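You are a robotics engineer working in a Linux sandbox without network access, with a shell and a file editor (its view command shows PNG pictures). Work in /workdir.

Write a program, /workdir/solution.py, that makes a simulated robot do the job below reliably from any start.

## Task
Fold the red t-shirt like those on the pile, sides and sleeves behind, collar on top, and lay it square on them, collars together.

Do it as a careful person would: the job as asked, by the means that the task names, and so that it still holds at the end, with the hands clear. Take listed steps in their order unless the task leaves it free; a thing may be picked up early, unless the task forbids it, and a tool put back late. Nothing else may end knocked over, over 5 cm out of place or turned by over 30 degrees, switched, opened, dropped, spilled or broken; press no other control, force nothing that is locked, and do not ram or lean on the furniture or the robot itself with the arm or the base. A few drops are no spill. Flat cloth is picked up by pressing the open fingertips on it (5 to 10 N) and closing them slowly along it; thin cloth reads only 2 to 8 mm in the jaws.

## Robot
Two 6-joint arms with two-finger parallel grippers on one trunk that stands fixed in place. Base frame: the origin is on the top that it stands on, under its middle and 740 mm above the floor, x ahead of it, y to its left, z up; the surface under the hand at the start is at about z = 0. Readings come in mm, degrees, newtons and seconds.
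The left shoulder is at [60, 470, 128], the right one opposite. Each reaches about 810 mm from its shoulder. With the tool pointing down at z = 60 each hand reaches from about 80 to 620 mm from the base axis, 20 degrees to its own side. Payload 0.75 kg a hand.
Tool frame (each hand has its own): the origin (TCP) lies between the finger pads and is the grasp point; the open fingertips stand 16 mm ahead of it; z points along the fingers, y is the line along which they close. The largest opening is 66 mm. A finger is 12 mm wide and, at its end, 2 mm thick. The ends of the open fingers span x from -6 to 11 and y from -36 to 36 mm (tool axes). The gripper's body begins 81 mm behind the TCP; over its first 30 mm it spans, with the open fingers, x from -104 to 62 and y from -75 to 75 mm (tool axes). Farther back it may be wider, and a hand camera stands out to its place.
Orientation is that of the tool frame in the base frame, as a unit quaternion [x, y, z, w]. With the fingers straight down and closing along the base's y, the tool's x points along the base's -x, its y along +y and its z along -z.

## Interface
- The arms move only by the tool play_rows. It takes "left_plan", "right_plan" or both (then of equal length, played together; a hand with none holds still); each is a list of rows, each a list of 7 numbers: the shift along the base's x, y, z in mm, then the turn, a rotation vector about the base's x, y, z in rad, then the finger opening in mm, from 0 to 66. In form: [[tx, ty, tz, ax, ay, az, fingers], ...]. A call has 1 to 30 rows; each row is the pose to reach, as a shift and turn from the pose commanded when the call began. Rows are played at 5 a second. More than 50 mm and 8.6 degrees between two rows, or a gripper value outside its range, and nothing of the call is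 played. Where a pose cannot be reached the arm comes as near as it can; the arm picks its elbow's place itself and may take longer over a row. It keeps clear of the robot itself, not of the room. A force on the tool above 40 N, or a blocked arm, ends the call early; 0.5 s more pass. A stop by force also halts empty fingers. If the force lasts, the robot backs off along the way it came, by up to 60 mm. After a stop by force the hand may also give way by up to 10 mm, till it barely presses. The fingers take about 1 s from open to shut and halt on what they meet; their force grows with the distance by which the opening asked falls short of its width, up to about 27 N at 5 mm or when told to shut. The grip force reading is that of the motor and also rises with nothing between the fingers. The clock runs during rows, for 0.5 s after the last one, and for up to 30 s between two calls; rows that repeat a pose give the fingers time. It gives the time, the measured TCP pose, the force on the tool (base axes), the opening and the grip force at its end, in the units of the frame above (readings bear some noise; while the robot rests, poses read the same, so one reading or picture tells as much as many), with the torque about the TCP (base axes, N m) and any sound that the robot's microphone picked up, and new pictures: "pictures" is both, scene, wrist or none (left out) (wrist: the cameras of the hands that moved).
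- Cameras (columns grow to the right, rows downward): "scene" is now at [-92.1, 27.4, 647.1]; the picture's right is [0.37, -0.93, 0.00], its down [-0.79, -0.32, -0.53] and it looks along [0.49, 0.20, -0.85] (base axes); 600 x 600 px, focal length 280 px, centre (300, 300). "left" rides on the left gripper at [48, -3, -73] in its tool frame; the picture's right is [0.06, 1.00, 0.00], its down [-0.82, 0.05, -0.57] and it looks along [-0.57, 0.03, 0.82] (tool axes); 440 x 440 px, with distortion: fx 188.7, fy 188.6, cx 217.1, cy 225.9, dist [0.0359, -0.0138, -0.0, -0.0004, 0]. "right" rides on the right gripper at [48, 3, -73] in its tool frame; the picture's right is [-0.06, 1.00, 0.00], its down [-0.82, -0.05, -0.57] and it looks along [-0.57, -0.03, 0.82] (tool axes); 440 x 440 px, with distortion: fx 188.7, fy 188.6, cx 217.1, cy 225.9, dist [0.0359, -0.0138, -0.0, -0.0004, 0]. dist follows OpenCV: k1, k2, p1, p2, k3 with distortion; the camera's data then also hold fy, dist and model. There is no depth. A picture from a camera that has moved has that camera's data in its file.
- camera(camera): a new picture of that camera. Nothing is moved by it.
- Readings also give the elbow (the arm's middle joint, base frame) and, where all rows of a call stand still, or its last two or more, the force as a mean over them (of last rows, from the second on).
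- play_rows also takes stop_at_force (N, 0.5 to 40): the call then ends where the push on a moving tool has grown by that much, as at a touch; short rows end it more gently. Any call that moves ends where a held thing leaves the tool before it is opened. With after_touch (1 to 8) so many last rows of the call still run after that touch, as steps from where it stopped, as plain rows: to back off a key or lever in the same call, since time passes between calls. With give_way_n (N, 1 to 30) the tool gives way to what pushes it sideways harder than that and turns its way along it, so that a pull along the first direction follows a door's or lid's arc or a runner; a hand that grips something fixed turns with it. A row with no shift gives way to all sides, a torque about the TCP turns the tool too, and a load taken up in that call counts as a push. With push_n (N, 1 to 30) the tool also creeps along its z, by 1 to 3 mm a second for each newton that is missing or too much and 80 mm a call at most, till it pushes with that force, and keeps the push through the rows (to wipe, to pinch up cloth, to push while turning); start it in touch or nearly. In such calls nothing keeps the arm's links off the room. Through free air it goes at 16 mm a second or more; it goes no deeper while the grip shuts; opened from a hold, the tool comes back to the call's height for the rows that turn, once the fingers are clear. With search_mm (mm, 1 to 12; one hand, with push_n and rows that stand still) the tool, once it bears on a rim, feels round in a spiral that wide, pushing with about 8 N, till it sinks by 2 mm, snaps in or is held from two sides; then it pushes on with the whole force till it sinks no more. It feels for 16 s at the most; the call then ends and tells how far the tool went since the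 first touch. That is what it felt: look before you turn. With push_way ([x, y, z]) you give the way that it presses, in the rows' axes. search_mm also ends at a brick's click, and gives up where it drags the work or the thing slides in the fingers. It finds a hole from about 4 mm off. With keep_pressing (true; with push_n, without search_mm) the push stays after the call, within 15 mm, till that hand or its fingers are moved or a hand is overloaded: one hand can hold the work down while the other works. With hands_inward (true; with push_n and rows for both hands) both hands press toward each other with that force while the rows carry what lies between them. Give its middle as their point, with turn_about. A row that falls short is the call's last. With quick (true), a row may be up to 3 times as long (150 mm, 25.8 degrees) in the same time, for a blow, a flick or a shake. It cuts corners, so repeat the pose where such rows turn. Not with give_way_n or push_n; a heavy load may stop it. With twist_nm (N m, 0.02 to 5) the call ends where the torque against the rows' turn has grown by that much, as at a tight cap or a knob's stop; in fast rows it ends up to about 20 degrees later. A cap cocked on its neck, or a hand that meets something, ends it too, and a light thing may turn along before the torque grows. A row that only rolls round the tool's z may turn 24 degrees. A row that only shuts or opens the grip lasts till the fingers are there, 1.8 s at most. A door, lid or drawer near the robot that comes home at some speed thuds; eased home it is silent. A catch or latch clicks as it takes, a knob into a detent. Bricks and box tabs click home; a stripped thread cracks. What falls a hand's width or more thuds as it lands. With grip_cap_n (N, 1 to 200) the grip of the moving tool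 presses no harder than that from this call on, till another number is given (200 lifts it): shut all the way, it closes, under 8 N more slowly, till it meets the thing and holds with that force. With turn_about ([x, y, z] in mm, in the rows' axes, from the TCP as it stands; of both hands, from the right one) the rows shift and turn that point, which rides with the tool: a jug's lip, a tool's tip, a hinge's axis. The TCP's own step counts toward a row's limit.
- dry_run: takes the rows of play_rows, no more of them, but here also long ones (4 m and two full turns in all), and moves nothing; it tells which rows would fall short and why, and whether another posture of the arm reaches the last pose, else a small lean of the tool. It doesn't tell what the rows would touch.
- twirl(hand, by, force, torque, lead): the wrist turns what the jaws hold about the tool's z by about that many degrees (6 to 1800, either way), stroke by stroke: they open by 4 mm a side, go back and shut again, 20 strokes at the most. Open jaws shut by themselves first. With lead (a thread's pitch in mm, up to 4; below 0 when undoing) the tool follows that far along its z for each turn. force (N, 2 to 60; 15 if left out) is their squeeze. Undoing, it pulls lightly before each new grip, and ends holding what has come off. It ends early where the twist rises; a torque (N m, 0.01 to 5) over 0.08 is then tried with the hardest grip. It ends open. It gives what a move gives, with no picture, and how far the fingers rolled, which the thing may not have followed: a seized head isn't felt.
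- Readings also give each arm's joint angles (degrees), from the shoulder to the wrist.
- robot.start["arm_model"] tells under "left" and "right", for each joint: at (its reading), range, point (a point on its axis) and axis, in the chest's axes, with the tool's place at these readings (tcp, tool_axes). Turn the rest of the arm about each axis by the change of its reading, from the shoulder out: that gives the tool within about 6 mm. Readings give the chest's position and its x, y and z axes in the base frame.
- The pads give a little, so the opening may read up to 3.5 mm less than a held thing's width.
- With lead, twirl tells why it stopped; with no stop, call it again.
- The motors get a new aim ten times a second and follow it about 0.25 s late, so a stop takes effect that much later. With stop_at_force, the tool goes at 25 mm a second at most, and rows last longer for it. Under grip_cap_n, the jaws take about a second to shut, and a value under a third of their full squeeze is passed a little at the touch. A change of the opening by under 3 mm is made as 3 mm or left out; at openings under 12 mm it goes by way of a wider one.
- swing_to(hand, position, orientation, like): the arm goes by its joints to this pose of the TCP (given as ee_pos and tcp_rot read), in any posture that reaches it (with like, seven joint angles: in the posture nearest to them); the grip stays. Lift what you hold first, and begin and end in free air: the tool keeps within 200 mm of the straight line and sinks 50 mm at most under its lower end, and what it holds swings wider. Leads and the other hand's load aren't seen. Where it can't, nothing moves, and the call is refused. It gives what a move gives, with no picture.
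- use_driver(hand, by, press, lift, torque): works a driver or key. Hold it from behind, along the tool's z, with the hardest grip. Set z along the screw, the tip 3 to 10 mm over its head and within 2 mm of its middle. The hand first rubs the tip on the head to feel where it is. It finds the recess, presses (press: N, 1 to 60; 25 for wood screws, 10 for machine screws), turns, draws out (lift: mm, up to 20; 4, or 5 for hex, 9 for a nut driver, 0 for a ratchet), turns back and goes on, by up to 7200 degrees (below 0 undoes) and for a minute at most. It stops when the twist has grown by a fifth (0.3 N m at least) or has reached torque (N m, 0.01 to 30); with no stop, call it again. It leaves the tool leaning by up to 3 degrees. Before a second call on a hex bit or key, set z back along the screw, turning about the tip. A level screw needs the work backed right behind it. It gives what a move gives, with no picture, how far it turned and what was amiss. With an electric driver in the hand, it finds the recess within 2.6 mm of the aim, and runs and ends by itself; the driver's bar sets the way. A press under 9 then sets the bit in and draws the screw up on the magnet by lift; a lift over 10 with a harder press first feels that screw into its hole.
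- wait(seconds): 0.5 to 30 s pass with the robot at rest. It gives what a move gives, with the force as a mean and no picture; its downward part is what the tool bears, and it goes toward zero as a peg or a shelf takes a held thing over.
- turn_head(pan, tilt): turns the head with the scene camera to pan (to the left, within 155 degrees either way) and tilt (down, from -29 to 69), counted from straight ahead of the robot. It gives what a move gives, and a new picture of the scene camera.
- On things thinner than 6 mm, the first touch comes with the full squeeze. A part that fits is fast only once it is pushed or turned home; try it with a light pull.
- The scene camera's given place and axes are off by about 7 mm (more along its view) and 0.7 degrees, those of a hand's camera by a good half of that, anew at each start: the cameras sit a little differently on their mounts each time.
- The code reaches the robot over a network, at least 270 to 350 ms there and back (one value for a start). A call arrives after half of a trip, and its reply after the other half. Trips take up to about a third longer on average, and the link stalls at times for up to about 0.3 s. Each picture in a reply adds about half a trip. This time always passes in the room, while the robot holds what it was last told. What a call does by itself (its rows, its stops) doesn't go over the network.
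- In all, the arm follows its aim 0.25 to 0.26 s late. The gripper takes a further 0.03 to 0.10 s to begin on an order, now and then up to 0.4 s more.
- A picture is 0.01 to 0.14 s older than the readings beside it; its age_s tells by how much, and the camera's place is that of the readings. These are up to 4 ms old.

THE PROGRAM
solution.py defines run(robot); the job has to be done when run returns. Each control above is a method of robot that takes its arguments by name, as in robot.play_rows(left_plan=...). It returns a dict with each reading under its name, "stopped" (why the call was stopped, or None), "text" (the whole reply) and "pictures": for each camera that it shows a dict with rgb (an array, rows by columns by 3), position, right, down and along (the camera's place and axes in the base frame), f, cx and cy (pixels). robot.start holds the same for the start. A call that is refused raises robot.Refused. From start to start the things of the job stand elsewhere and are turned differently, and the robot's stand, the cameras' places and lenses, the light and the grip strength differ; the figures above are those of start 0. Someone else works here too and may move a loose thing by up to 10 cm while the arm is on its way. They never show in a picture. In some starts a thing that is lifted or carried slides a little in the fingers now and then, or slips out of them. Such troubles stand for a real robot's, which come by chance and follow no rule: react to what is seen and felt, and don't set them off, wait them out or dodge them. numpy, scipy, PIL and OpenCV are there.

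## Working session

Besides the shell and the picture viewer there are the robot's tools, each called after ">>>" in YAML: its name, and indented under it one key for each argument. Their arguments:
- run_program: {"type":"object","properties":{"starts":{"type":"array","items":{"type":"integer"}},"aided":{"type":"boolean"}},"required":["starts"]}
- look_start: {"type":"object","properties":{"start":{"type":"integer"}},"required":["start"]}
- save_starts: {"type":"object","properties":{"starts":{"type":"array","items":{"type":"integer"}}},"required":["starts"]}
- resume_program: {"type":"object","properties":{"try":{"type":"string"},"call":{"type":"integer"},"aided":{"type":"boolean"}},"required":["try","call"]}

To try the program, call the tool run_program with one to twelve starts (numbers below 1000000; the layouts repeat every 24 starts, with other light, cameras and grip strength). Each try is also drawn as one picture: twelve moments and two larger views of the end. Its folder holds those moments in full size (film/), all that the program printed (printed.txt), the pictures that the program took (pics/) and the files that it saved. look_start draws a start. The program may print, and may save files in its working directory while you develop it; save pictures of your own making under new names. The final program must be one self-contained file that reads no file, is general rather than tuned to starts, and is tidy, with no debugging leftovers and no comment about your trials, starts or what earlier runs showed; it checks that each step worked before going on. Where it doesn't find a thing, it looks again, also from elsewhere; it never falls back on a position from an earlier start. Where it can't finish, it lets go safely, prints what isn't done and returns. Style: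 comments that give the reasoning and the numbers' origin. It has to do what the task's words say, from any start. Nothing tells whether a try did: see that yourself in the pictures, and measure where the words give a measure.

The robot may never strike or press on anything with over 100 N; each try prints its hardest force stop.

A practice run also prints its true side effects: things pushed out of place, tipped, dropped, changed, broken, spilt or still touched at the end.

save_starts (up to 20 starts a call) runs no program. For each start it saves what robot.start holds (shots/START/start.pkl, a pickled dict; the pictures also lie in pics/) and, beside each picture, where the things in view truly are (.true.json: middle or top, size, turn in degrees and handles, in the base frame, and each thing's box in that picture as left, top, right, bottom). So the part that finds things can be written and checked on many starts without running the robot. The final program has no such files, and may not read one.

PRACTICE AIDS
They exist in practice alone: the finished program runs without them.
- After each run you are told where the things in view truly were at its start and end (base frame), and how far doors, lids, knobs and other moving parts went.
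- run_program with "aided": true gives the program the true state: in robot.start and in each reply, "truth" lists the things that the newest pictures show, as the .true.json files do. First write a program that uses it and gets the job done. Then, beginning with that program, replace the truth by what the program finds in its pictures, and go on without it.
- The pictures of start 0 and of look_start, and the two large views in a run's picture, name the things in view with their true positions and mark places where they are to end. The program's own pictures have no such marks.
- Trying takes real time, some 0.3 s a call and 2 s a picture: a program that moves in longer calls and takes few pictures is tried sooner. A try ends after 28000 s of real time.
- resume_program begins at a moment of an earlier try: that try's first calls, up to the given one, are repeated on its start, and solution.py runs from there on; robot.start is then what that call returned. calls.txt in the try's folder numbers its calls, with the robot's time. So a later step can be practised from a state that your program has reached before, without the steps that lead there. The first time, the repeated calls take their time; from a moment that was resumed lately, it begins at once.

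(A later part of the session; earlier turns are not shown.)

View /workdir/out/a.png

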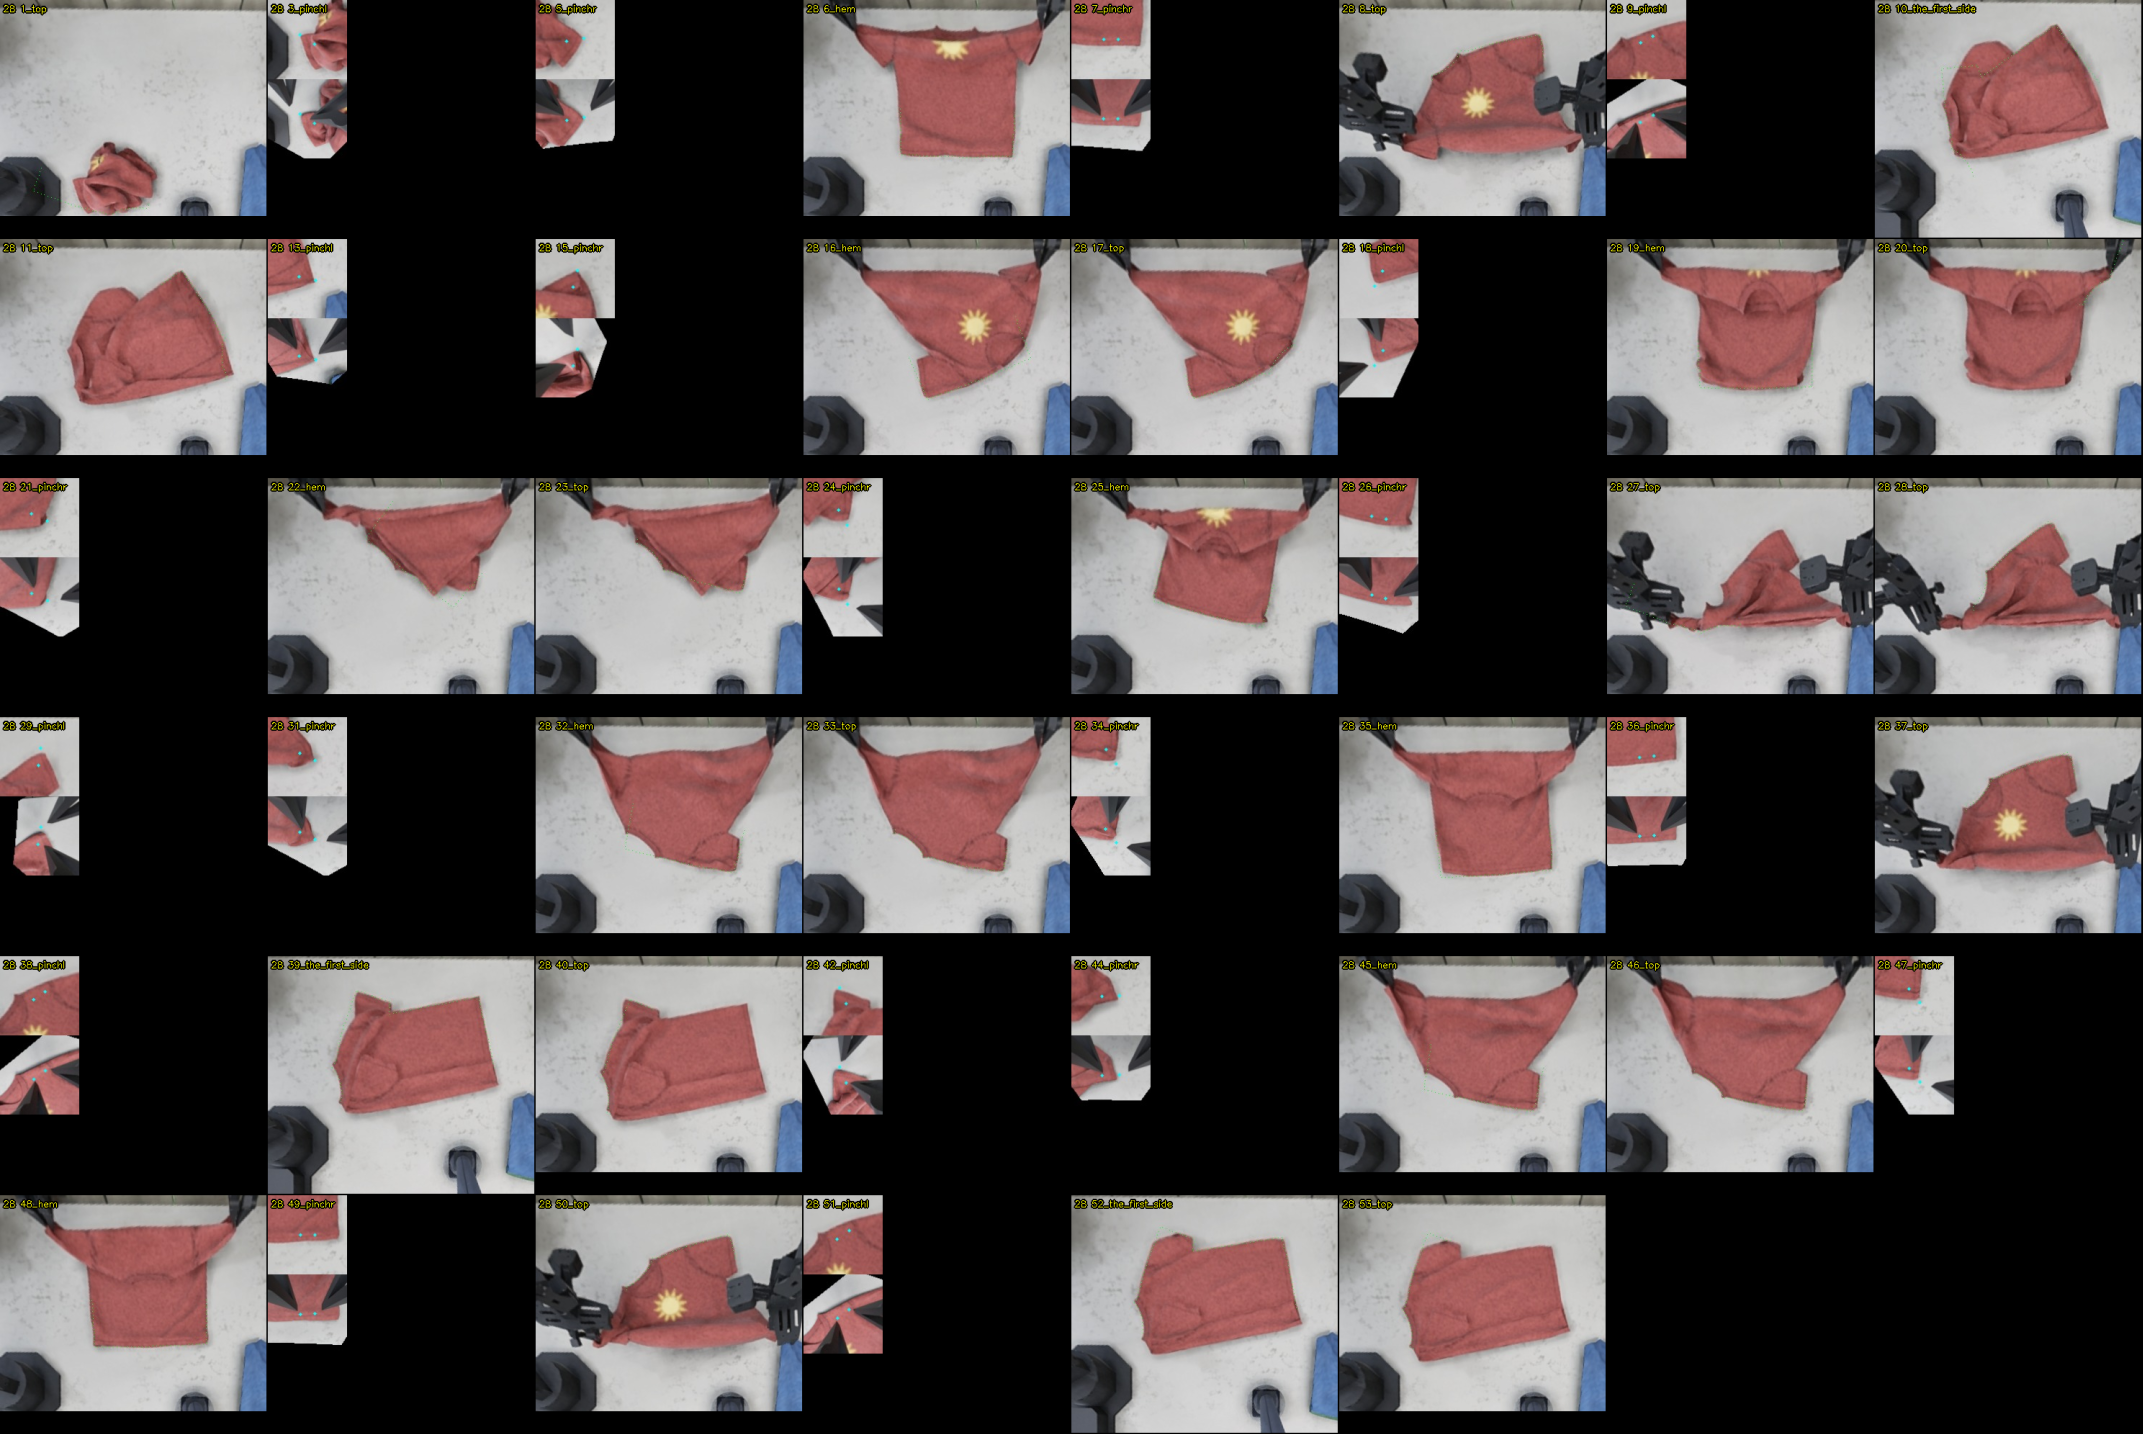

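```bash
cd /workdir; ls; wc -l src/*.py; cat src/a_head.py src/b_motion.py
```

```text
__pycache__
dev
out
pics
runs
shots
solution.py
src
start0
tools
   46 src/a_head.py
  255 src/b_motion.py
  174 src/c_vision.py
  135 src/d_shapes.py
  240 src/e_skills.py
  249 src/f_spread.py
  262 src/g_fold.py
   70 src/y_debug.py
   27 src/z_exp.py
   28 src/z_probe.py
   21 src/z_res.py
 1507 total
"""Folds the red t-shirt like those on the pile and lays it on them.

Lengths are in mm and angles in degrees, in the base frame unless said otherwise.
"""
import itertools
import math

import cv2
import numpy as np
from scipy import ndimage, optimize
from scipy.spatial.transform import Rotation

LEFT, RIGHT = HANDS = ('left', 'right')
OTHER = {LEFT: RIGHT, RIGHT: LEFT}
SIDE = {LEFT: 1, RIGHT: -1}


class Setback(Exception):
    """A step did not work, but the shirt can be taken up again."""


def unit(v):
    v = np.asarray(v, float)
    return v / (np.linalg.norm(v) + 1e-9)


def way(angle):
    return np.array([math.cos(math.radians(angle)), math.sin(math.radians(angle))])


def azimuth(v):
    return math.degrees(math.atan2(v[1], v[0]))


def wrap(angle, period=360):
    return (angle + period / 2) % period - period / 2


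def dist(a, b):
    return float(np.linalg.norm(np.asarray(a, float)[:2] - np.asarray(b, float)[:2]))


def at(xy, z):
    return np.array([xy[0], xy[1], z], float)


# ---------------------------------------------------------------- arms

SHOULDER = {LEFT: np.array([60., 470, 128]), RIGHT: np.array([60., -470, 128])}
UPPER_ARM, FOREARM, WRIST_TO_TCP = 306, 300, 200   # from robot.start['arm_model']
TCP_TO_TIP = 16
MAX_WRIST_REACH = 586   # leaves the elbow bent by 30 degrees
WRIST_PITCH = 14, 116   # straight, the wrist has to flip; its joint ends at 126
MAX_ROLL = 168          # the joint ends at 175
DOWN = Rotation.from_quat([0, 1, 0, 0])
# The hand's rail, its block, its camera and its wrist, as [x, y, z, radius] in tool axes.
HAND_BALLS = np.array([[0, 46, -84, 36], [0, -46, -84, 36], [-83, 10, -110, 29], [-83, -10, -110, 29],
                       [44, 0, -84, 22], [0, 0, -140, 36], [0, 0, -200, 42]], float)
FOREARM_RADIUS = 50
# The robot's own parts, as dry_run finds them: [radius, height] of an arm's foot and
# shoulder and of the pole's foot; the head's pole leans back.
ARM_FOOT, POLE_FOOT, POLE_RADIUS, POLE_SLOPE = ([100, 95], [65, 180]), [50, 85], 22, -0.18
LEAST_ROOM, HANDS_APART = 14, 22   # a hand may truly lie 10 mm from where it is read
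WALL_DOUBT = 12   # how much nearer the wall may be than it looks


def bearing(hand, p):
    return azimuth(np.asarray(p)[:2] - SHOULDER[hand][:2])


def radius(hand, p):
    return dist(p, SHOULDER[hand])


def norms(vectors):
    return np.linalg.norm(vectors, axis=-1)


def square_grid(half, step):
    marks = np.arange(-half, half + 1, step)
    return np.stack(np.meshgrid(marks, marks), -1).reshape(-1, 2)


def leaning(lean):
    lean = np.radians(lean)
    return Rotation.from_rotvec(np.stack([lean[..., 1], -lean[..., 0], 0 * lean[..., 0]], -1))


class Room:
    """What the arms must keep off: the wall's x and the frame of the pile."""
    wall, pile = 1000, None

    def floor(self, points):
        """How high the table is built up below points, with a hand's breadth round the pile."""
        if self.pile is None:
            return 0
        off = np.abs(self.pile.local(points) - [FOLDED_LENGTH / 2, 0]) - [FOLDED_LENGTH / 2, FOLDED_WIDTH / 2]
        return (PILE_HEIGHT - 6) * (off.max(-1) < 25)   # the pile is soft, so less room will do


class Pose:
    """A hand's pose. tip is the point between the fingertips; yaw is the heading of the
    tool's -x, so the jaws close along yaw + 90; lean is how many degrees the fingers
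    swing out of the vertical, toward x and y."""

    def __init__(self, hand, tip, yaw, lean=(0, 0), gap=0):
        self.hand, self.tip, self.gap = hand, np.array(tip, float), gap
        self.bearing = bearing(hand, tip)
        self.yaw, self.lean = yaw, np.array(lean, float)

    @classmethod
    def read(cls, hand, reply, gap):
        rotation = Rotation.from_quat(reply[hand + '_tcp_rot'])
        fingers = rotation.apply([0, 0, 1])
        lean = math.degrees(math.acos(np.clip(-fingers[2], -1, 1))) * unit(fingers[:2])
        pose = cls(hand, np.array(reply[hand + '_ee_pos']) + TCP_TO_TIP * fingers, 0, lean, gap)
        heading = azimuth((leaning(lean).inv() * rotation).apply([-1, 0, 0]))
        pose.yaw = pose.bearing + wrap(heading - pose.bearing)
        return pose

    def rotation(self, lean=None):
        return leaning(self.lean if lean is None else lean) * (Rotation.from_rotvec([0, 0, math.radians(self.yaw)]) * DOWN)

    def tcp(self):
        return self.tip - self.rotation().apply([0, 0, TCP_TO_TIP])

    def balls(self, lean=None):
        """The middles of HAND_BALLS, for one lean or for many."""
        offsets = HAND_BALLS[:, :3] - [0, 0, TCP_TO_TIP]
        return self.tip + np.einsum('...ij,kj->...ki', self.rotation(lean).as_matrix(), offsets)

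    def margins(self, leans, room):
        """For each lean: what the arm has to spare in reach (mm) and wrist angle (degrees),
        and the least gap between the arm and the room or the robot itself."""
        balls, shoulder = self.balls(leans), SHOULDER[self.hand]
        wrist = balls[:, -1]
        fingers, span = (self.tip - wrist) / (TCP_TO_TIP + WRIST_TO_TCP), wrist - shoulder
        slope = np.arctan2(norms(span[:, :2]), span[:, 2]) + np.arccos(np.minimum(norms(span) / (UPPER_ARM + FOREARM), 1))
        outward = span[:, :2] / norms(span[:, :2])[:, None]
        forearm, inward = (np.c_[np.sin(a)[:, None] * outward, np.cos(a)] for a in (slope, slope + np.pi / 2))
        pitch = np.degrees(np.arccos(np.clip((forearm * fingers).sum(1), -1, 1)))
        bent = np.degrees(np.arcsin(np.clip((inward * fingers).sum(1), -1, 1)))
        seen_from_tool = self.rotation(leans).inv().apply(forearm)
        turned = self.yaw - self.bearing
        roll = turned + wrap(np.degrees(np.arctan2(-seen_from_tool[:, 1], -seen_from_tool[:, 0])) - turned)
        spare = np.min([MAX_WRIST_REACH - norms(span), WRIST_PITCH[1] - pitch, bent - WRIST_PITCH[0],
                        MAX_ROLL + 3 - np.abs(roll)], axis=0)

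        marks = np.arange(45, FOREARM, 45)
        balls = np.concatenate([balls, wrist[:, None] - marks[:, None] * forearm[:, None]], 1)
        x, y, z = np.moveaxis(balls, -1, 0)
        post = lambda away, size: np.maximum(away - size[0], z - size[1])
        before_pole = x - POLE_SLOPE * z   # an arm must not look for a way round behind it
        gaps = [room.wall - WALL_DOUBT - x, z - np.maximum(min(self.tip[2], PILE_HEIGHT), room.floor(balls)),
                np.hypot(np.maximum(before_pole, 0), y) + np.minimum(before_pole, 0) * (np.abs(y) < 45) - POLE_RADIUS,
                post(np.hypot(x, y), POLE_FOOT), *(post(norms(balls[..., :2] - shoulder[:2]), size) for size in ARM_FOOT)]
        return spare, (np.min(gaps, axis=0) - np.r_[HAND_BALLS[:, 3], [FOREARM_RADIUS] * len(marks)]).min(1)

    def leaned_clear(self, room):
        """The same pose, leaning just so much more as it takes to reach and to keep clear."""
        best = self.lean
        for offsets in (np.zeros((1, 2)), square_grid(96, 6), square_grid(5, 1)):
            leans = best + offsets
            spare, clear = self.margins(leans, room)
            cost = norms(leans - self.lean) + 10 * np.maximum(0, -spare) + 3 * np.maximum(0, LEAST_ROOM - clear)
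            if cost.min() == 0:
                return self
            best = leans[np.argmin(cost)]
        return Pose(self.hand, self.tip, self.yaw, best, self.gap)

    def toward(self, goal, part, swing=False):
        """Part of the way to the goal: straight, or swinging round the arm's foot."""
        mix = lambda a, b: a + part * (b - a)
        tip = mix(self.tip, goal.tip)
        if swing:
            out = mix(radius(self.hand, self.tip), radius(self.hand, goal.tip))
            tip[:2] = SHOULDER[self.hand][:2] + out * way(mix(self.bearing, goal.bearing))
        pose = Pose(self.hand, tip, mix(self.yaw, goal.yaw), mix(self.lean, goal.lean), goal.gap)
        pose.yaw = pose.bearing + np.clip(pose.yaw - pose.bearing, -MAX_ROLL, MAX_ROLL)
        return pose

    def moved(self, by=0, lean=0):
        return Pose(self.hand, self.tip + by, self.yaw, self.lean + lean, self.gap)


def kept_clear(row, room):
    """The row with each hand clear of the room, and the wrists splayed just so far as
    it takes to keep the hands off each other."""
    if len(row) == 1:
        return {h: pose.leaned_clear(room) for h, pose in row.items()}
    apart, tried = unit((row[LEFT].tip - row[RIGHT].tip)[:2]), []
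    for splay in range(0, 41, 4):
        tried.append({h: row[h].moved(lean=-SIDE[h] * splay * apart).leaned_clear(room) for h in HANDS})
        if hands_gap(tried[-1]) >= HANDS_APART:
            break
    return max(tried, key=hands_gap)


def hands_gap(row):
    between = norms(row[LEFT].balls()[:, None] - row[RIGHT].balls())
    return (between - HAND_BALLS[:, 3] - HAND_BALLS[:, 3:]).min()


def to(tip=None, yaw=None, lean=None, gap=None, by=None):
    """A hand's goal in one leg of a move; what is left out stays as it is. A new tip
    brings the fingers as upright as the arm allows, unless a lean is given."""
    return dict(tip=tip, yaw=yaw, lean=lean, gap=gap, by=by)


class Leg:
    """A stretch of a move: the hands' goals, at what mean speed, in how many rows at least.
    With swing the hands go round the arms' feet; with taut they keep their distance."""

    def __init__(self, goals=None, speed=500, rows=1, ease=False, swing=False, taut=False):
        self.goals, self.speed, self.rows = goals or {}, speed, rows
        self.ease, self.swing, self.taut = ease, swing, taut

    def between(self, start, end, part):
        row = {h: start[h].toward(end[h], part, self.swing) for h in start}
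        if self.taut:
            span = lambda poses: poses[LEFT].tip - poses[RIGHT].tip
            length = (1 - part) * np.linalg.norm(span(start)) + part * np.linalg.norm(span(end))
            short = length * unit(span(row)) - span(row)
            row = {h: row[h].moved(SIDE[h] * short / 2) for h in row}
        return row


class Arms:
    """Turns legs into rows. The soft joints rest off their command, so each move is
    reckoned from the measured pose and the error does not add up."""

    def __init__(self, robot):
        self.robot, self.reply, self.room = robot, robot.start, Room()
        self.gap = {h: float(np.clip(robot.start[h + '_grip_width'], 0, 66)) for h in HANDS}

    def pose(self, hand):
        return Pose.read(hand, self.reply, self.gap[hand])

    def holds(self, hand):
        """Shut on nothing the jaws read 0.0; on cloth, 1 mm and more."""
        return self.gap[hand] == 0 and 0.3 < self.reply[hand + '_grip_width'] < 25

    def holds_both_plies(self, hand):
        """A pleat of one ply reads about 2 mm, of front and back 3 mm; more in a light grip."""
        return self.reply[hand + '_grip_width'] > (2.65 if self.reply[hand + '_finger_force'] > 12 else 3.25)

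    def goal_pose(self, now, goal):
        pick = lambda key, default: default if goal[key] is None else goal[key]
        tip = pick('tip', now.tip + pick('by', 0))
        pose = Pose(now.hand, tip, pick('yaw', now.yaw), pick('lean', now.lean if goal['tip'] is None else (0, 0)),
                    pick('gap', now.gap))
        return pose.toward(pose, 1).leaned_clear(self.room)

    def leg_rows(self, start, end, leg, quick):
        max_step, max_turn = (140, 22) if quick else (46, 8)   # a little under the rows' limits

        def steps(a, b):
            turn = lambda h: math.degrees((b[h].rotation() * a[h].rotation().inv()).magnitude())
            return math.ceil(max(max(np.linalg.norm(b[h].tcp() - a[h].tcp()) / max_step, turn(h) / max_turn,
                                     abs(b[h].yaw - a[h].yaw) / max_turn, 1) for h in a))
        length = max(np.linalg.norm(end[h].tip - start[h].tip) for h in start)
        parts = np.linspace(0, 1, 1 + max(leg.rows, math.ceil(5 * length / leg.speed), steps(start, end)))[1:]
        rows = [start]
        for part in (1 - np.cos(np.pi * parts)) / 2 if leg.ease else parts:
            last, row = rows[-1], kept_clear(leg.between(start, end, part), self.room)
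            count = steps(last, row)
            rows += [{h: last[h].toward(row[h], k / count) for h in row} for k in range(1, count + 1)]
        return rows[1:]

    def move(self, *legs, pictures=None, **options):
        """Plays the legs; tells whether they were played to the end."""
        quick = not options
        hands = [h for h in HANDS if any(h in leg.goals for leg in legs)]
        now, rows = {h: self.pose(h) for h in hands}, []
        anchor = now
        for leg in legs:
            end = {h: self.goal_pose(now[h], leg.goals.get(h, to())) for h in hands}
            rows += self.leg_rows(now, kept_clear(end, self.room), leg, quick)
            now = rows[-1]
        while rows:
            played, rows = rows[:30], rows[30:]
            call = {h + '_plan': [[float(v) for v in (*(row[h].tcp() - anchor[h].tcp()),
                                                      *(row[h].rotation() * anchor[h].rotation().inv()).as_rotvec(),
                                                      row[h].gap)] for row in played] for h in hands}
            if quick:
                call['quick'] = True
            if pictures and not rows:
                call['pictures'] = pictures
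            try:
                self.reply = self.robot.play_rows(**call, **options)
            except self.robot.Refused:
                log('REFUSED')
                return False
            anchor = played[-1]
            self.gap.update({h: anchor[h].gap for h in hands})
            if self.reply['stopped'] or 'out of reach' in self.reply['text']:
                log('stopped', self.reply['stopped'], [l for l in self.reply['text'].split('\n') if 'reach' in l or 'stop' in l])
                return False
        return True
```

```bash
cd /workdir; cat src/c_vision.py src/d_shapes.py
```

```text
# ---------------------------------------------------------------- pictures

# Pictures are laid flat on a grid over the table: ahead is up, left is left.
CELL = 2.0
GRID_X, GRID_Y = np.meshgrid(np.arange(720, -220, -CELL), np.arange(780, -480, -CELL), indexing='ij')
GRID = np.stack([GRID_X, GRID_Y], -1)


def to_cell(p):
    """[x, y] to [column, row]."""
    return (GRID[0, 0] - np.asarray(p, float)[..., :2])[..., ::-1] / CELL


def from_cell(c):
    return GRID[0, 0] - CELL * np.asarray(c, float)[..., ::-1]


def sample(grid, p):
    cell = to_cell(p)
    return ndimage.map_coordinates(grid, [cell[..., 1], cell[..., 0]], order=1, mode='nearest', output=np.float32)


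def disc(size):
    return cv2.getStructuringElement(cv2.MORPH_ELLIPSE, (int(size) | 1,) * 2)


def morph(mask, operation, mm):
    return cv2.morphologyEx(mask.astype(np.uint8), operation, disc(mm / CELL)) > 0


def depth_inside(mask):
    """Signed distance to the mask's edge, positive inside."""
    measure = lambda m: np.minimum(cv2.distanceTransform(m.astype(np.uint8), cv2.DIST_L2, 5), 999)
    return CELL * np.where(mask, measure(mask) - 0.5, 0.5 - measure(~mask))


def paint(polygon):
    mask = np.zeros(GRID_X.shape, np.uint8)
    cv2.fillPoly(mask, [np.round(16 * to_cell(polygon)).astype(np.int32)], 1, shift=4)
    return mask > 0


def blobs(mask, least_area=0):
    """The mask's connected parts, largest first."""
    _, labels, stats, _ = cv2.connectedComponentsWithStats(mask.astype(np.uint8))
    order = 1 + np.argsort(-stats[1:, cv2.CC_STAT_AREA])
    return [labels == k for k in order if stats[k, cv2.CC_STAT_AREA] * CELL ** 2 >= least_area]


def project(camera, points):
    """Pixels of points, and how far before the lens these lie."""
    ray = points - np.asarray(camera['position'], float)
    depth = ray @ np.asarray(camera['along'], float)
    xy = np.stack([ray @ np.asarray(camera[k], float) for k in ('right', 'down')], -1)
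    xy /= np.maximum(depth, 1e-3)[..., None]
    if camera.get('dist') is not None:
        r2 = np.minimum((xy ** 2).sum(-1), 2.5)
        xy *= (1 + camera['dist'][0] * r2 + camera['dist'][1] * r2 ** 2)[..., None]
    return camera['f'] * xy + [camera['cx'], camera['cy']], depth


class View:
    """A picture as if all in it lay at one height, sorted by colour."""

    def __init__(self, camera, height=3.0, table=None):
        self.camera, self.table = camera, table
        pixel, depth = project(camera, np.dstack([GRID, np.full(GRID_X.shape, height)]))
        rows, columns = camera['rgb'].shape[:2]
        self.seen = (depth > 20) & (pixel > 1).all(-1) & (pixel < [columns - 2, rows - 2]).all(-1)
        pixel = np.clip(pixel, -9, 9999).astype(np.float32)
        rgb = cv2.GaussianBlur(camera['rgb'], (0, 0), 0.6)
        rgb = cv2.remap(rgb, pixel[..., 0], pixel[..., 1], cv2.INTER_LINEAR).astype(np.float32) + 3
        on_table = self.seen & (table.mask if table else (np.abs(GRID_X - 220) < 250) & (np.abs(GRID_Y) < 400))
        # Seen at a low angle the cloth shines pale, so only what lies below the camera counts.
        below = norms(GRID - camera['position'][:2]) < 1.6 * (camera['position'][2] - height)
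        self.rgb = rgb / self.white(rgb[on_table & below], rgb[on_table])
        red, green, blue = np.moveaxis(self.rgb, -1, 0)
        self.bright = self.rgb.max(-1)
        self.vivid = 1 - self.rgb.min(-1) / self.bright
        # The shirt's red is 0.6 short of green and blue; half of that marks its edge.
        warm = self.seen & (blue < 0.69 * red) & (self.bright > 0.12)
        self.red = warm & (green < 0.69 * red)
        self.yellow = warm & ~self.red & (blue < 0.72 * green) & (green < 1.05 * red) & (self.bright > 0.4)
        self.blue = self.seen & (blue > 1.5 * red) & (blue > 1.12 * green) & (self.bright > 0.2)
        self.cloth = self.find_cloth(table.mask) if table else None
        # The black arms may hide cloth; the thin shadow round the cloth does not.
        dark = morph((self.bright < 0.42) & (self.vivid < 0.45) & ~warm, cv2.MORPH_OPEN, 14)
        self.known = self.seen & ~morph(dark, cv2.MORPH_DILATE, 10)

    @staticmethod
    def white(*samples):
        """The bare table's colour, which takes out the light's and the camera's cast."""
        for colours in samples:
            pale = colours[(colours.min(-1) > 0.62 * colours.max(-1)) & (colours.min(-1) > 70)]
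            if len(pale) > 200:
                level = pale.min(-1)
                return np.median(pale[level >= 0.75 * np.percentile(level, 97)], axis=0)
        return np.full(3, 200, np.float32)

    def find_cloth(self, table):
        both = morph((self.red | self.yellow) & table, cv2.MORPH_CLOSE, 6)
        cloth = np.zeros_like(both)
        for blob in blobs(both, 150):
            if (blob & self.red).sum() > 0.3 * blob.sum():   # the print is yellow, but so is the soap
                cloth |= blob
        for hole in blobs(ndimage.binary_fill_holes(cloth) & ~cloth):
            if hole.sum() * CELL ** 2 < 1500:
                cloth |= hole
        return cloth


class Table:
    """The table's near and far edges, which run along y; the wall stands at the far one."""

    def __init__(self, view):
        columns = (GRID_Y[0] > -200) & (GRID_Y[0] < 420)
        xs = GRID_X[:, 0]
        pale = np.where(view.seen & (view.vivid < 0.25), view.bright, 0)[:, columns]
        level = np.percentile(pale, 75, axis=1)
        far = np.median(np.where(view.seen, view.rgb[..., 2], 0)[:, columns], axis=1)
        step = np.roll(far, -3) - np.roll(far, 3)
        self.far = float(xs[np.argmax(np.where((xs > 420) & (xs < 708), step, -1))])
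        bare = xs[(xs < 0) & (level < 0.45)]
        self.near = float(bare.max() if len(bare) else xs.min())
        self.mask = (GRID_X > self.near + 8) & (GRID_X < self.far + 25)


def outline(mask):
    """The edge of the mask's largest part, as points 2 mm apart, anticlockwise."""
    contours = cv2.findContours(mask.astype(np.uint8), cv2.RETR_EXTERNAL, cv2.CHAIN_APPROX_NONE)[0]
    if not contours:
        return np.zeros((0, 2))
    points = from_cell(max(contours, key=cv2.contourArea)[:, 0])
    points = ndimage.gaussian_filter1d(points, 1.0, axis=0, mode='wrap')
    if cv2.contourArea(points.astype(np.float32), oriented=True) < 0:
        points = points[::-1]
    return resample(np.vstack([points, points[:1]]), 2)


def resample(line, step):
    line = np.asarray(line, float)
    run = np.r_[0, np.cumsum(np.linalg.norm(np.diff(line, axis=0), axis=1))]
    marks = np.arange(0, run[-1], step)
    return np.stack([np.interp(marks, run, line[:, k]) for k in (0, 1)], -1)


class Corner:
    def __init__(self, point, inward, bend=90, sides=(0, 0)):
        self.point, self.inward, self.bend, self.sides = point, inward, bend, sides


def corners(view, span=20, least_bend=40):
    """Where the cloth's edge bends outward, with the lengths of straight edge to each side."""
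    edge = outline(view.cloth)
    k = span // 2
    if len(edge) < 6 * k:
        return []
    back, ahead = edge - np.roll(edge, k, 0), np.roll(edge, -k, 0) - edge
    bend = np.degrees(np.arctan2(back[:, 0] * ahead[:, 1] - back[:, 1] * ahead[:, 0], (back * ahead).sum(1)))
    clear = ndimage.minimum_filter1d(sample(view.known, edge) > 0.5, k + 1, mode='wrap')
    peaks = (bend == ndimage.maximum_filter1d(bend, 2 * k + 1, mode='wrap')) & (bend > least_bend) & clear

    def straight(i, sense):
        side = edge[(i + sense * np.arange(2, 100)) % len(edge)]
        for n in range(6, len(side)):
            along = unit(side[n] - side[0])
            if np.abs((side[:n] - side[0]) @ [-along[1], along[0]]).max() > 4 + 0.06 * n:
                break
        return 2 * n

    return [Corner(edge[i], unit(unit(ahead[i]) - unit(back[i])), bend[i], (straight(i, -1), straight(i, 1)))
            for i in np.flatnonzero(peaks)]


# ---------------------------------------------------------------- shapes

# The flat shirt, measured in pictures: [down from the neck's corners, across from the middle].
NECK, SHOULDER_SEAM, SLEEVE_TIP, CUFF_END, ARMPIT, HEM_CORNER = (
    np.array(p, float) for p in ([0, 53], [44, 137], [111, 247], [196, 195], [185, 163], [437, 155]))
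PRINT = np.array([114., 0])   # the yellow sun on the chest
LENGTH = HEM_CORNER[0]
MIRROR = np.array([1, -1])
COLLAR = [[12, 0], [9, 30], NECK, [11, 64]]


def both_sides(half):
    """A symmetric outline, anticlockwise, from its half that starts at the neck's middle."""
    half = np.array(half, float)
    return np.vstack([half[::-1], half[1:] * MIRROR])


SHIRT = both_sides([*COLLAR, SHOULDER_SEAM, SLEEVE_TIP, CUFF_END, ARMPIT, HEM_CORNER, [LENGTH + 3, 0]])
SHIRT_TOP = np.array([(SLEEVE_TIP + 2 * CUFF_END) / 3, SLEEVE_TIP, SHOULDER_SEAM, *COLLAR[::-1], *MIRROR * np.array(COLLAR[1:])])
# The pile's half width is 90 mm, and a fold spreads by 6 mm when the shirt is turned over. The
# side folds close in toward the hem, so that it hides under the top half with its loose flaps.
SHOULDER_CREASE, HEM_CREASE = 84, 71
# The lower body, seen from the middle of the hem.
SHIRT_HEM = both_sides([[0, 0], [3, 155], [130, 159]])
# Collar, open side and hem of a shirt whose other side is folded in.
OPEN_SIDE = np.array([[LENGTH + 2, -45], [LENGTH + 3, 0], HEM_CORNER, ARMPIT, CUFF_END, SLEEVE_TIP, SHOULDER_SEAM,
                      *COLLAR[::-1], [9, -30], [2, -46]], float)
ONE_SIDE_IN = np.vstack([OPEN_SIDE, [[24, -SHOULDER_CREASE], [LENGTH, -HEM_CREASE], OPEN_SIDE[0]]])
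STRIP = both_sides([*COLLAR, [18, SHOULDER_CREASE - 4], [28, SHOULDER_CREASE], [LENGTH - 2, HEM_CREASE], [LENGTH, 0]])
FOLDED_LENGTH, FOLDED_WIDTH = 217, 178
FOLDED = both_sides([*COLLAR, [18, 84], [28, 89], [205, 86], [214, 74], [FOLDED_LENGTH, 0]])


class Frame:
    """Where a shape lies: the middle between the neck's corners, and the way to the hem."""

    def __init__(self, origin, angle):
        self.origin, self.angle = np.array(origin, float), wrap(angle)
        self.axes = np.array([way(angle), way(angle + 90)])

    def place(self, p):
        return self.origin + np.asarray(p, float) @ self.axes

    def local(self, p):
        return (np.asarray(p, float)[..., :2] - self.origin) @ self.axes.T


class Matcher:
    """Fits an outline to the edge of a mask; hidden stretches count as half right."""
    FAR = 12.0

    def __init__(self, mask, known, shape):
        self.depth, self.known, self.mask = depth_inside(mask), known.astype(np.float32), mask
        self.points = resample(shape, 8)
        along = np.gradient(self.points, axis=0)
        self.inward = along[:, ::-1] * [-1, 1] / np.linalg.norm(along, axis=1)[:, None]

    def errors(self, frame):
        points, inner = frame.place(self.points), frame.place(self.points + 10 * self.inward)
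        error = np.maximum(np.abs(sample(self.depth, points)), 6 - sample(self.depth, inner))
        return np.minimum(error, self.FAR), sample(self.known, points) > 0.5

    def cost(self, frame):
        error, seen = self.errors(frame)
        return float(np.where(seen, error, self.FAR / 2).mean())

    def polish(self, frame):
        middle = self.points.mean(0)
        pivot = frame.place(middle)

        def moved(x):
            turned = Frame(pivot + x[:2], frame.angle + x[2] / 2.5)
            return Frame(turned.place(-middle), turned.angle)
        best = optimize.minimize(lambda x: self.cost(moved(x)), np.zeros(3), method='Nelder-Mead',
                                 options=dict(initial_simplex=np.vstack([np.zeros(3), 9 * np.eye(3)]) - 2,
                                              xatol=0.3, fatol=0.01, maxfev=150))
        return moved(best.x)

    def search(self, max_angle=180):
        """Tries the shape's origin at each place of the edge and polishes the likeliest."""
        edge = outline(self.mask)
        if len(edge) < 100:
            return None
        across = np.roll(edge, 30, 0) - np.roll(edge, -30, 0)
        sunk = self.points[np.argmin(np.abs(self.points[:, 1]) + self.points[:, 0]), 0]
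        guesses = [Frame(edge[i] - sunk * way(azimuth(across[i]) - 90), azimuth(across[i]) - 90 + turn)
                   for i in range(0, len(edge), 4) for turn in (-9, 0, 9)]
        guesses = sorted((f for f in guesses if abs(f.angle) <= max_angle), key=self.cost)
        return min(map(self.polish, guesses[:8]), key=self.cost, default=None)


def extent(mask, frame, axis, marks):
    """From where to where the mask reaches along one of the frame's axes, at marks on the other."""
    run = np.arange(-300, 520, 1.0)
    points = np.stack(np.broadcast_arrays(run, np.array(marks, float)[:, None])[::1 - 2 * axis], -1)
    inside = sample(mask, frame.place(points)) > 0.5
    return np.array([run[row][[0, -1]] if row.any() else [np.nan] * 2 for row in inside])


PILE_HEIGHT = 40   # two folded shirts


def find_pile(camera, table, max_error):
    """The frame of the pile's top shirt, or None."""
    view = View(camera, PILE_HEIGHT, table)
    fits = []
    for blob in blobs(morph(view.blue & table.mask, cv2.MORPH_CLOSE, 8), 15000):
        hidden = ~view.known | morph(view.cloth, cv2.MORPH_DILATE, 10)
        matcher = Matcher(blob, ~hidden | morph(blob, cv2.MORPH_ERODE, 10), FOLDED)
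        frame = matcher.search()
        if frame:
            fits.append((matcher.cost(frame), frame))
    error, frame = min(fits, key=lambda fit: fit[0], default=(Matcher.FAR, None))
    return frame if error < max_error else None


def register(scene, close, spot, guess, width=45, reach=44):
    """By how much the cloth round spot lies shifted in a hand's view, or None."""
    signed = lambda view: np.where(view.cloth, 1, np.where(view.known, -1, 0)).astype(np.float32)
    half, slack = int(2.2 * width / CELL), int(reach / CELL)
    cut = lambda grid, p, n: cv2.getRectSubPix(grid, (2 * n + 1,) * 2, tuple(float(v) for v in to_cell(p)))
    bell = np.exp(-(np.arange(-half, half + 1) * CELL / width) ** 2 / 2)
    weight = np.outer(bell, bell).astype(np.float32)
    patch, field = cut(signed(scene), spot, half) * weight, cut(signed(close), spot + guess, half + slack)
    overlap = cv2.matchTemplate(np.abs(field), np.abs(patch), cv2.TM_CCORR)
    agree = cv2.matchTemplate(field, patch, cv2.TM_CCORR) / np.maximum(overlap, 0.15 * weight.sum())
    steps = np.arange(-slack, slack + 1) * CELL
    # Along a straight edge nothing tells; there the guess holds.
    score = agree - 0.05 * (steps[:, None] ** 2 + steps[None] ** 2) / 30 ** 2
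    row, column = np.unravel_index(np.argmax(score), score.shape)
    if agree[row, column] < 0.7:
        return None
    return guess - np.array([steps[row], steps[column]])
```

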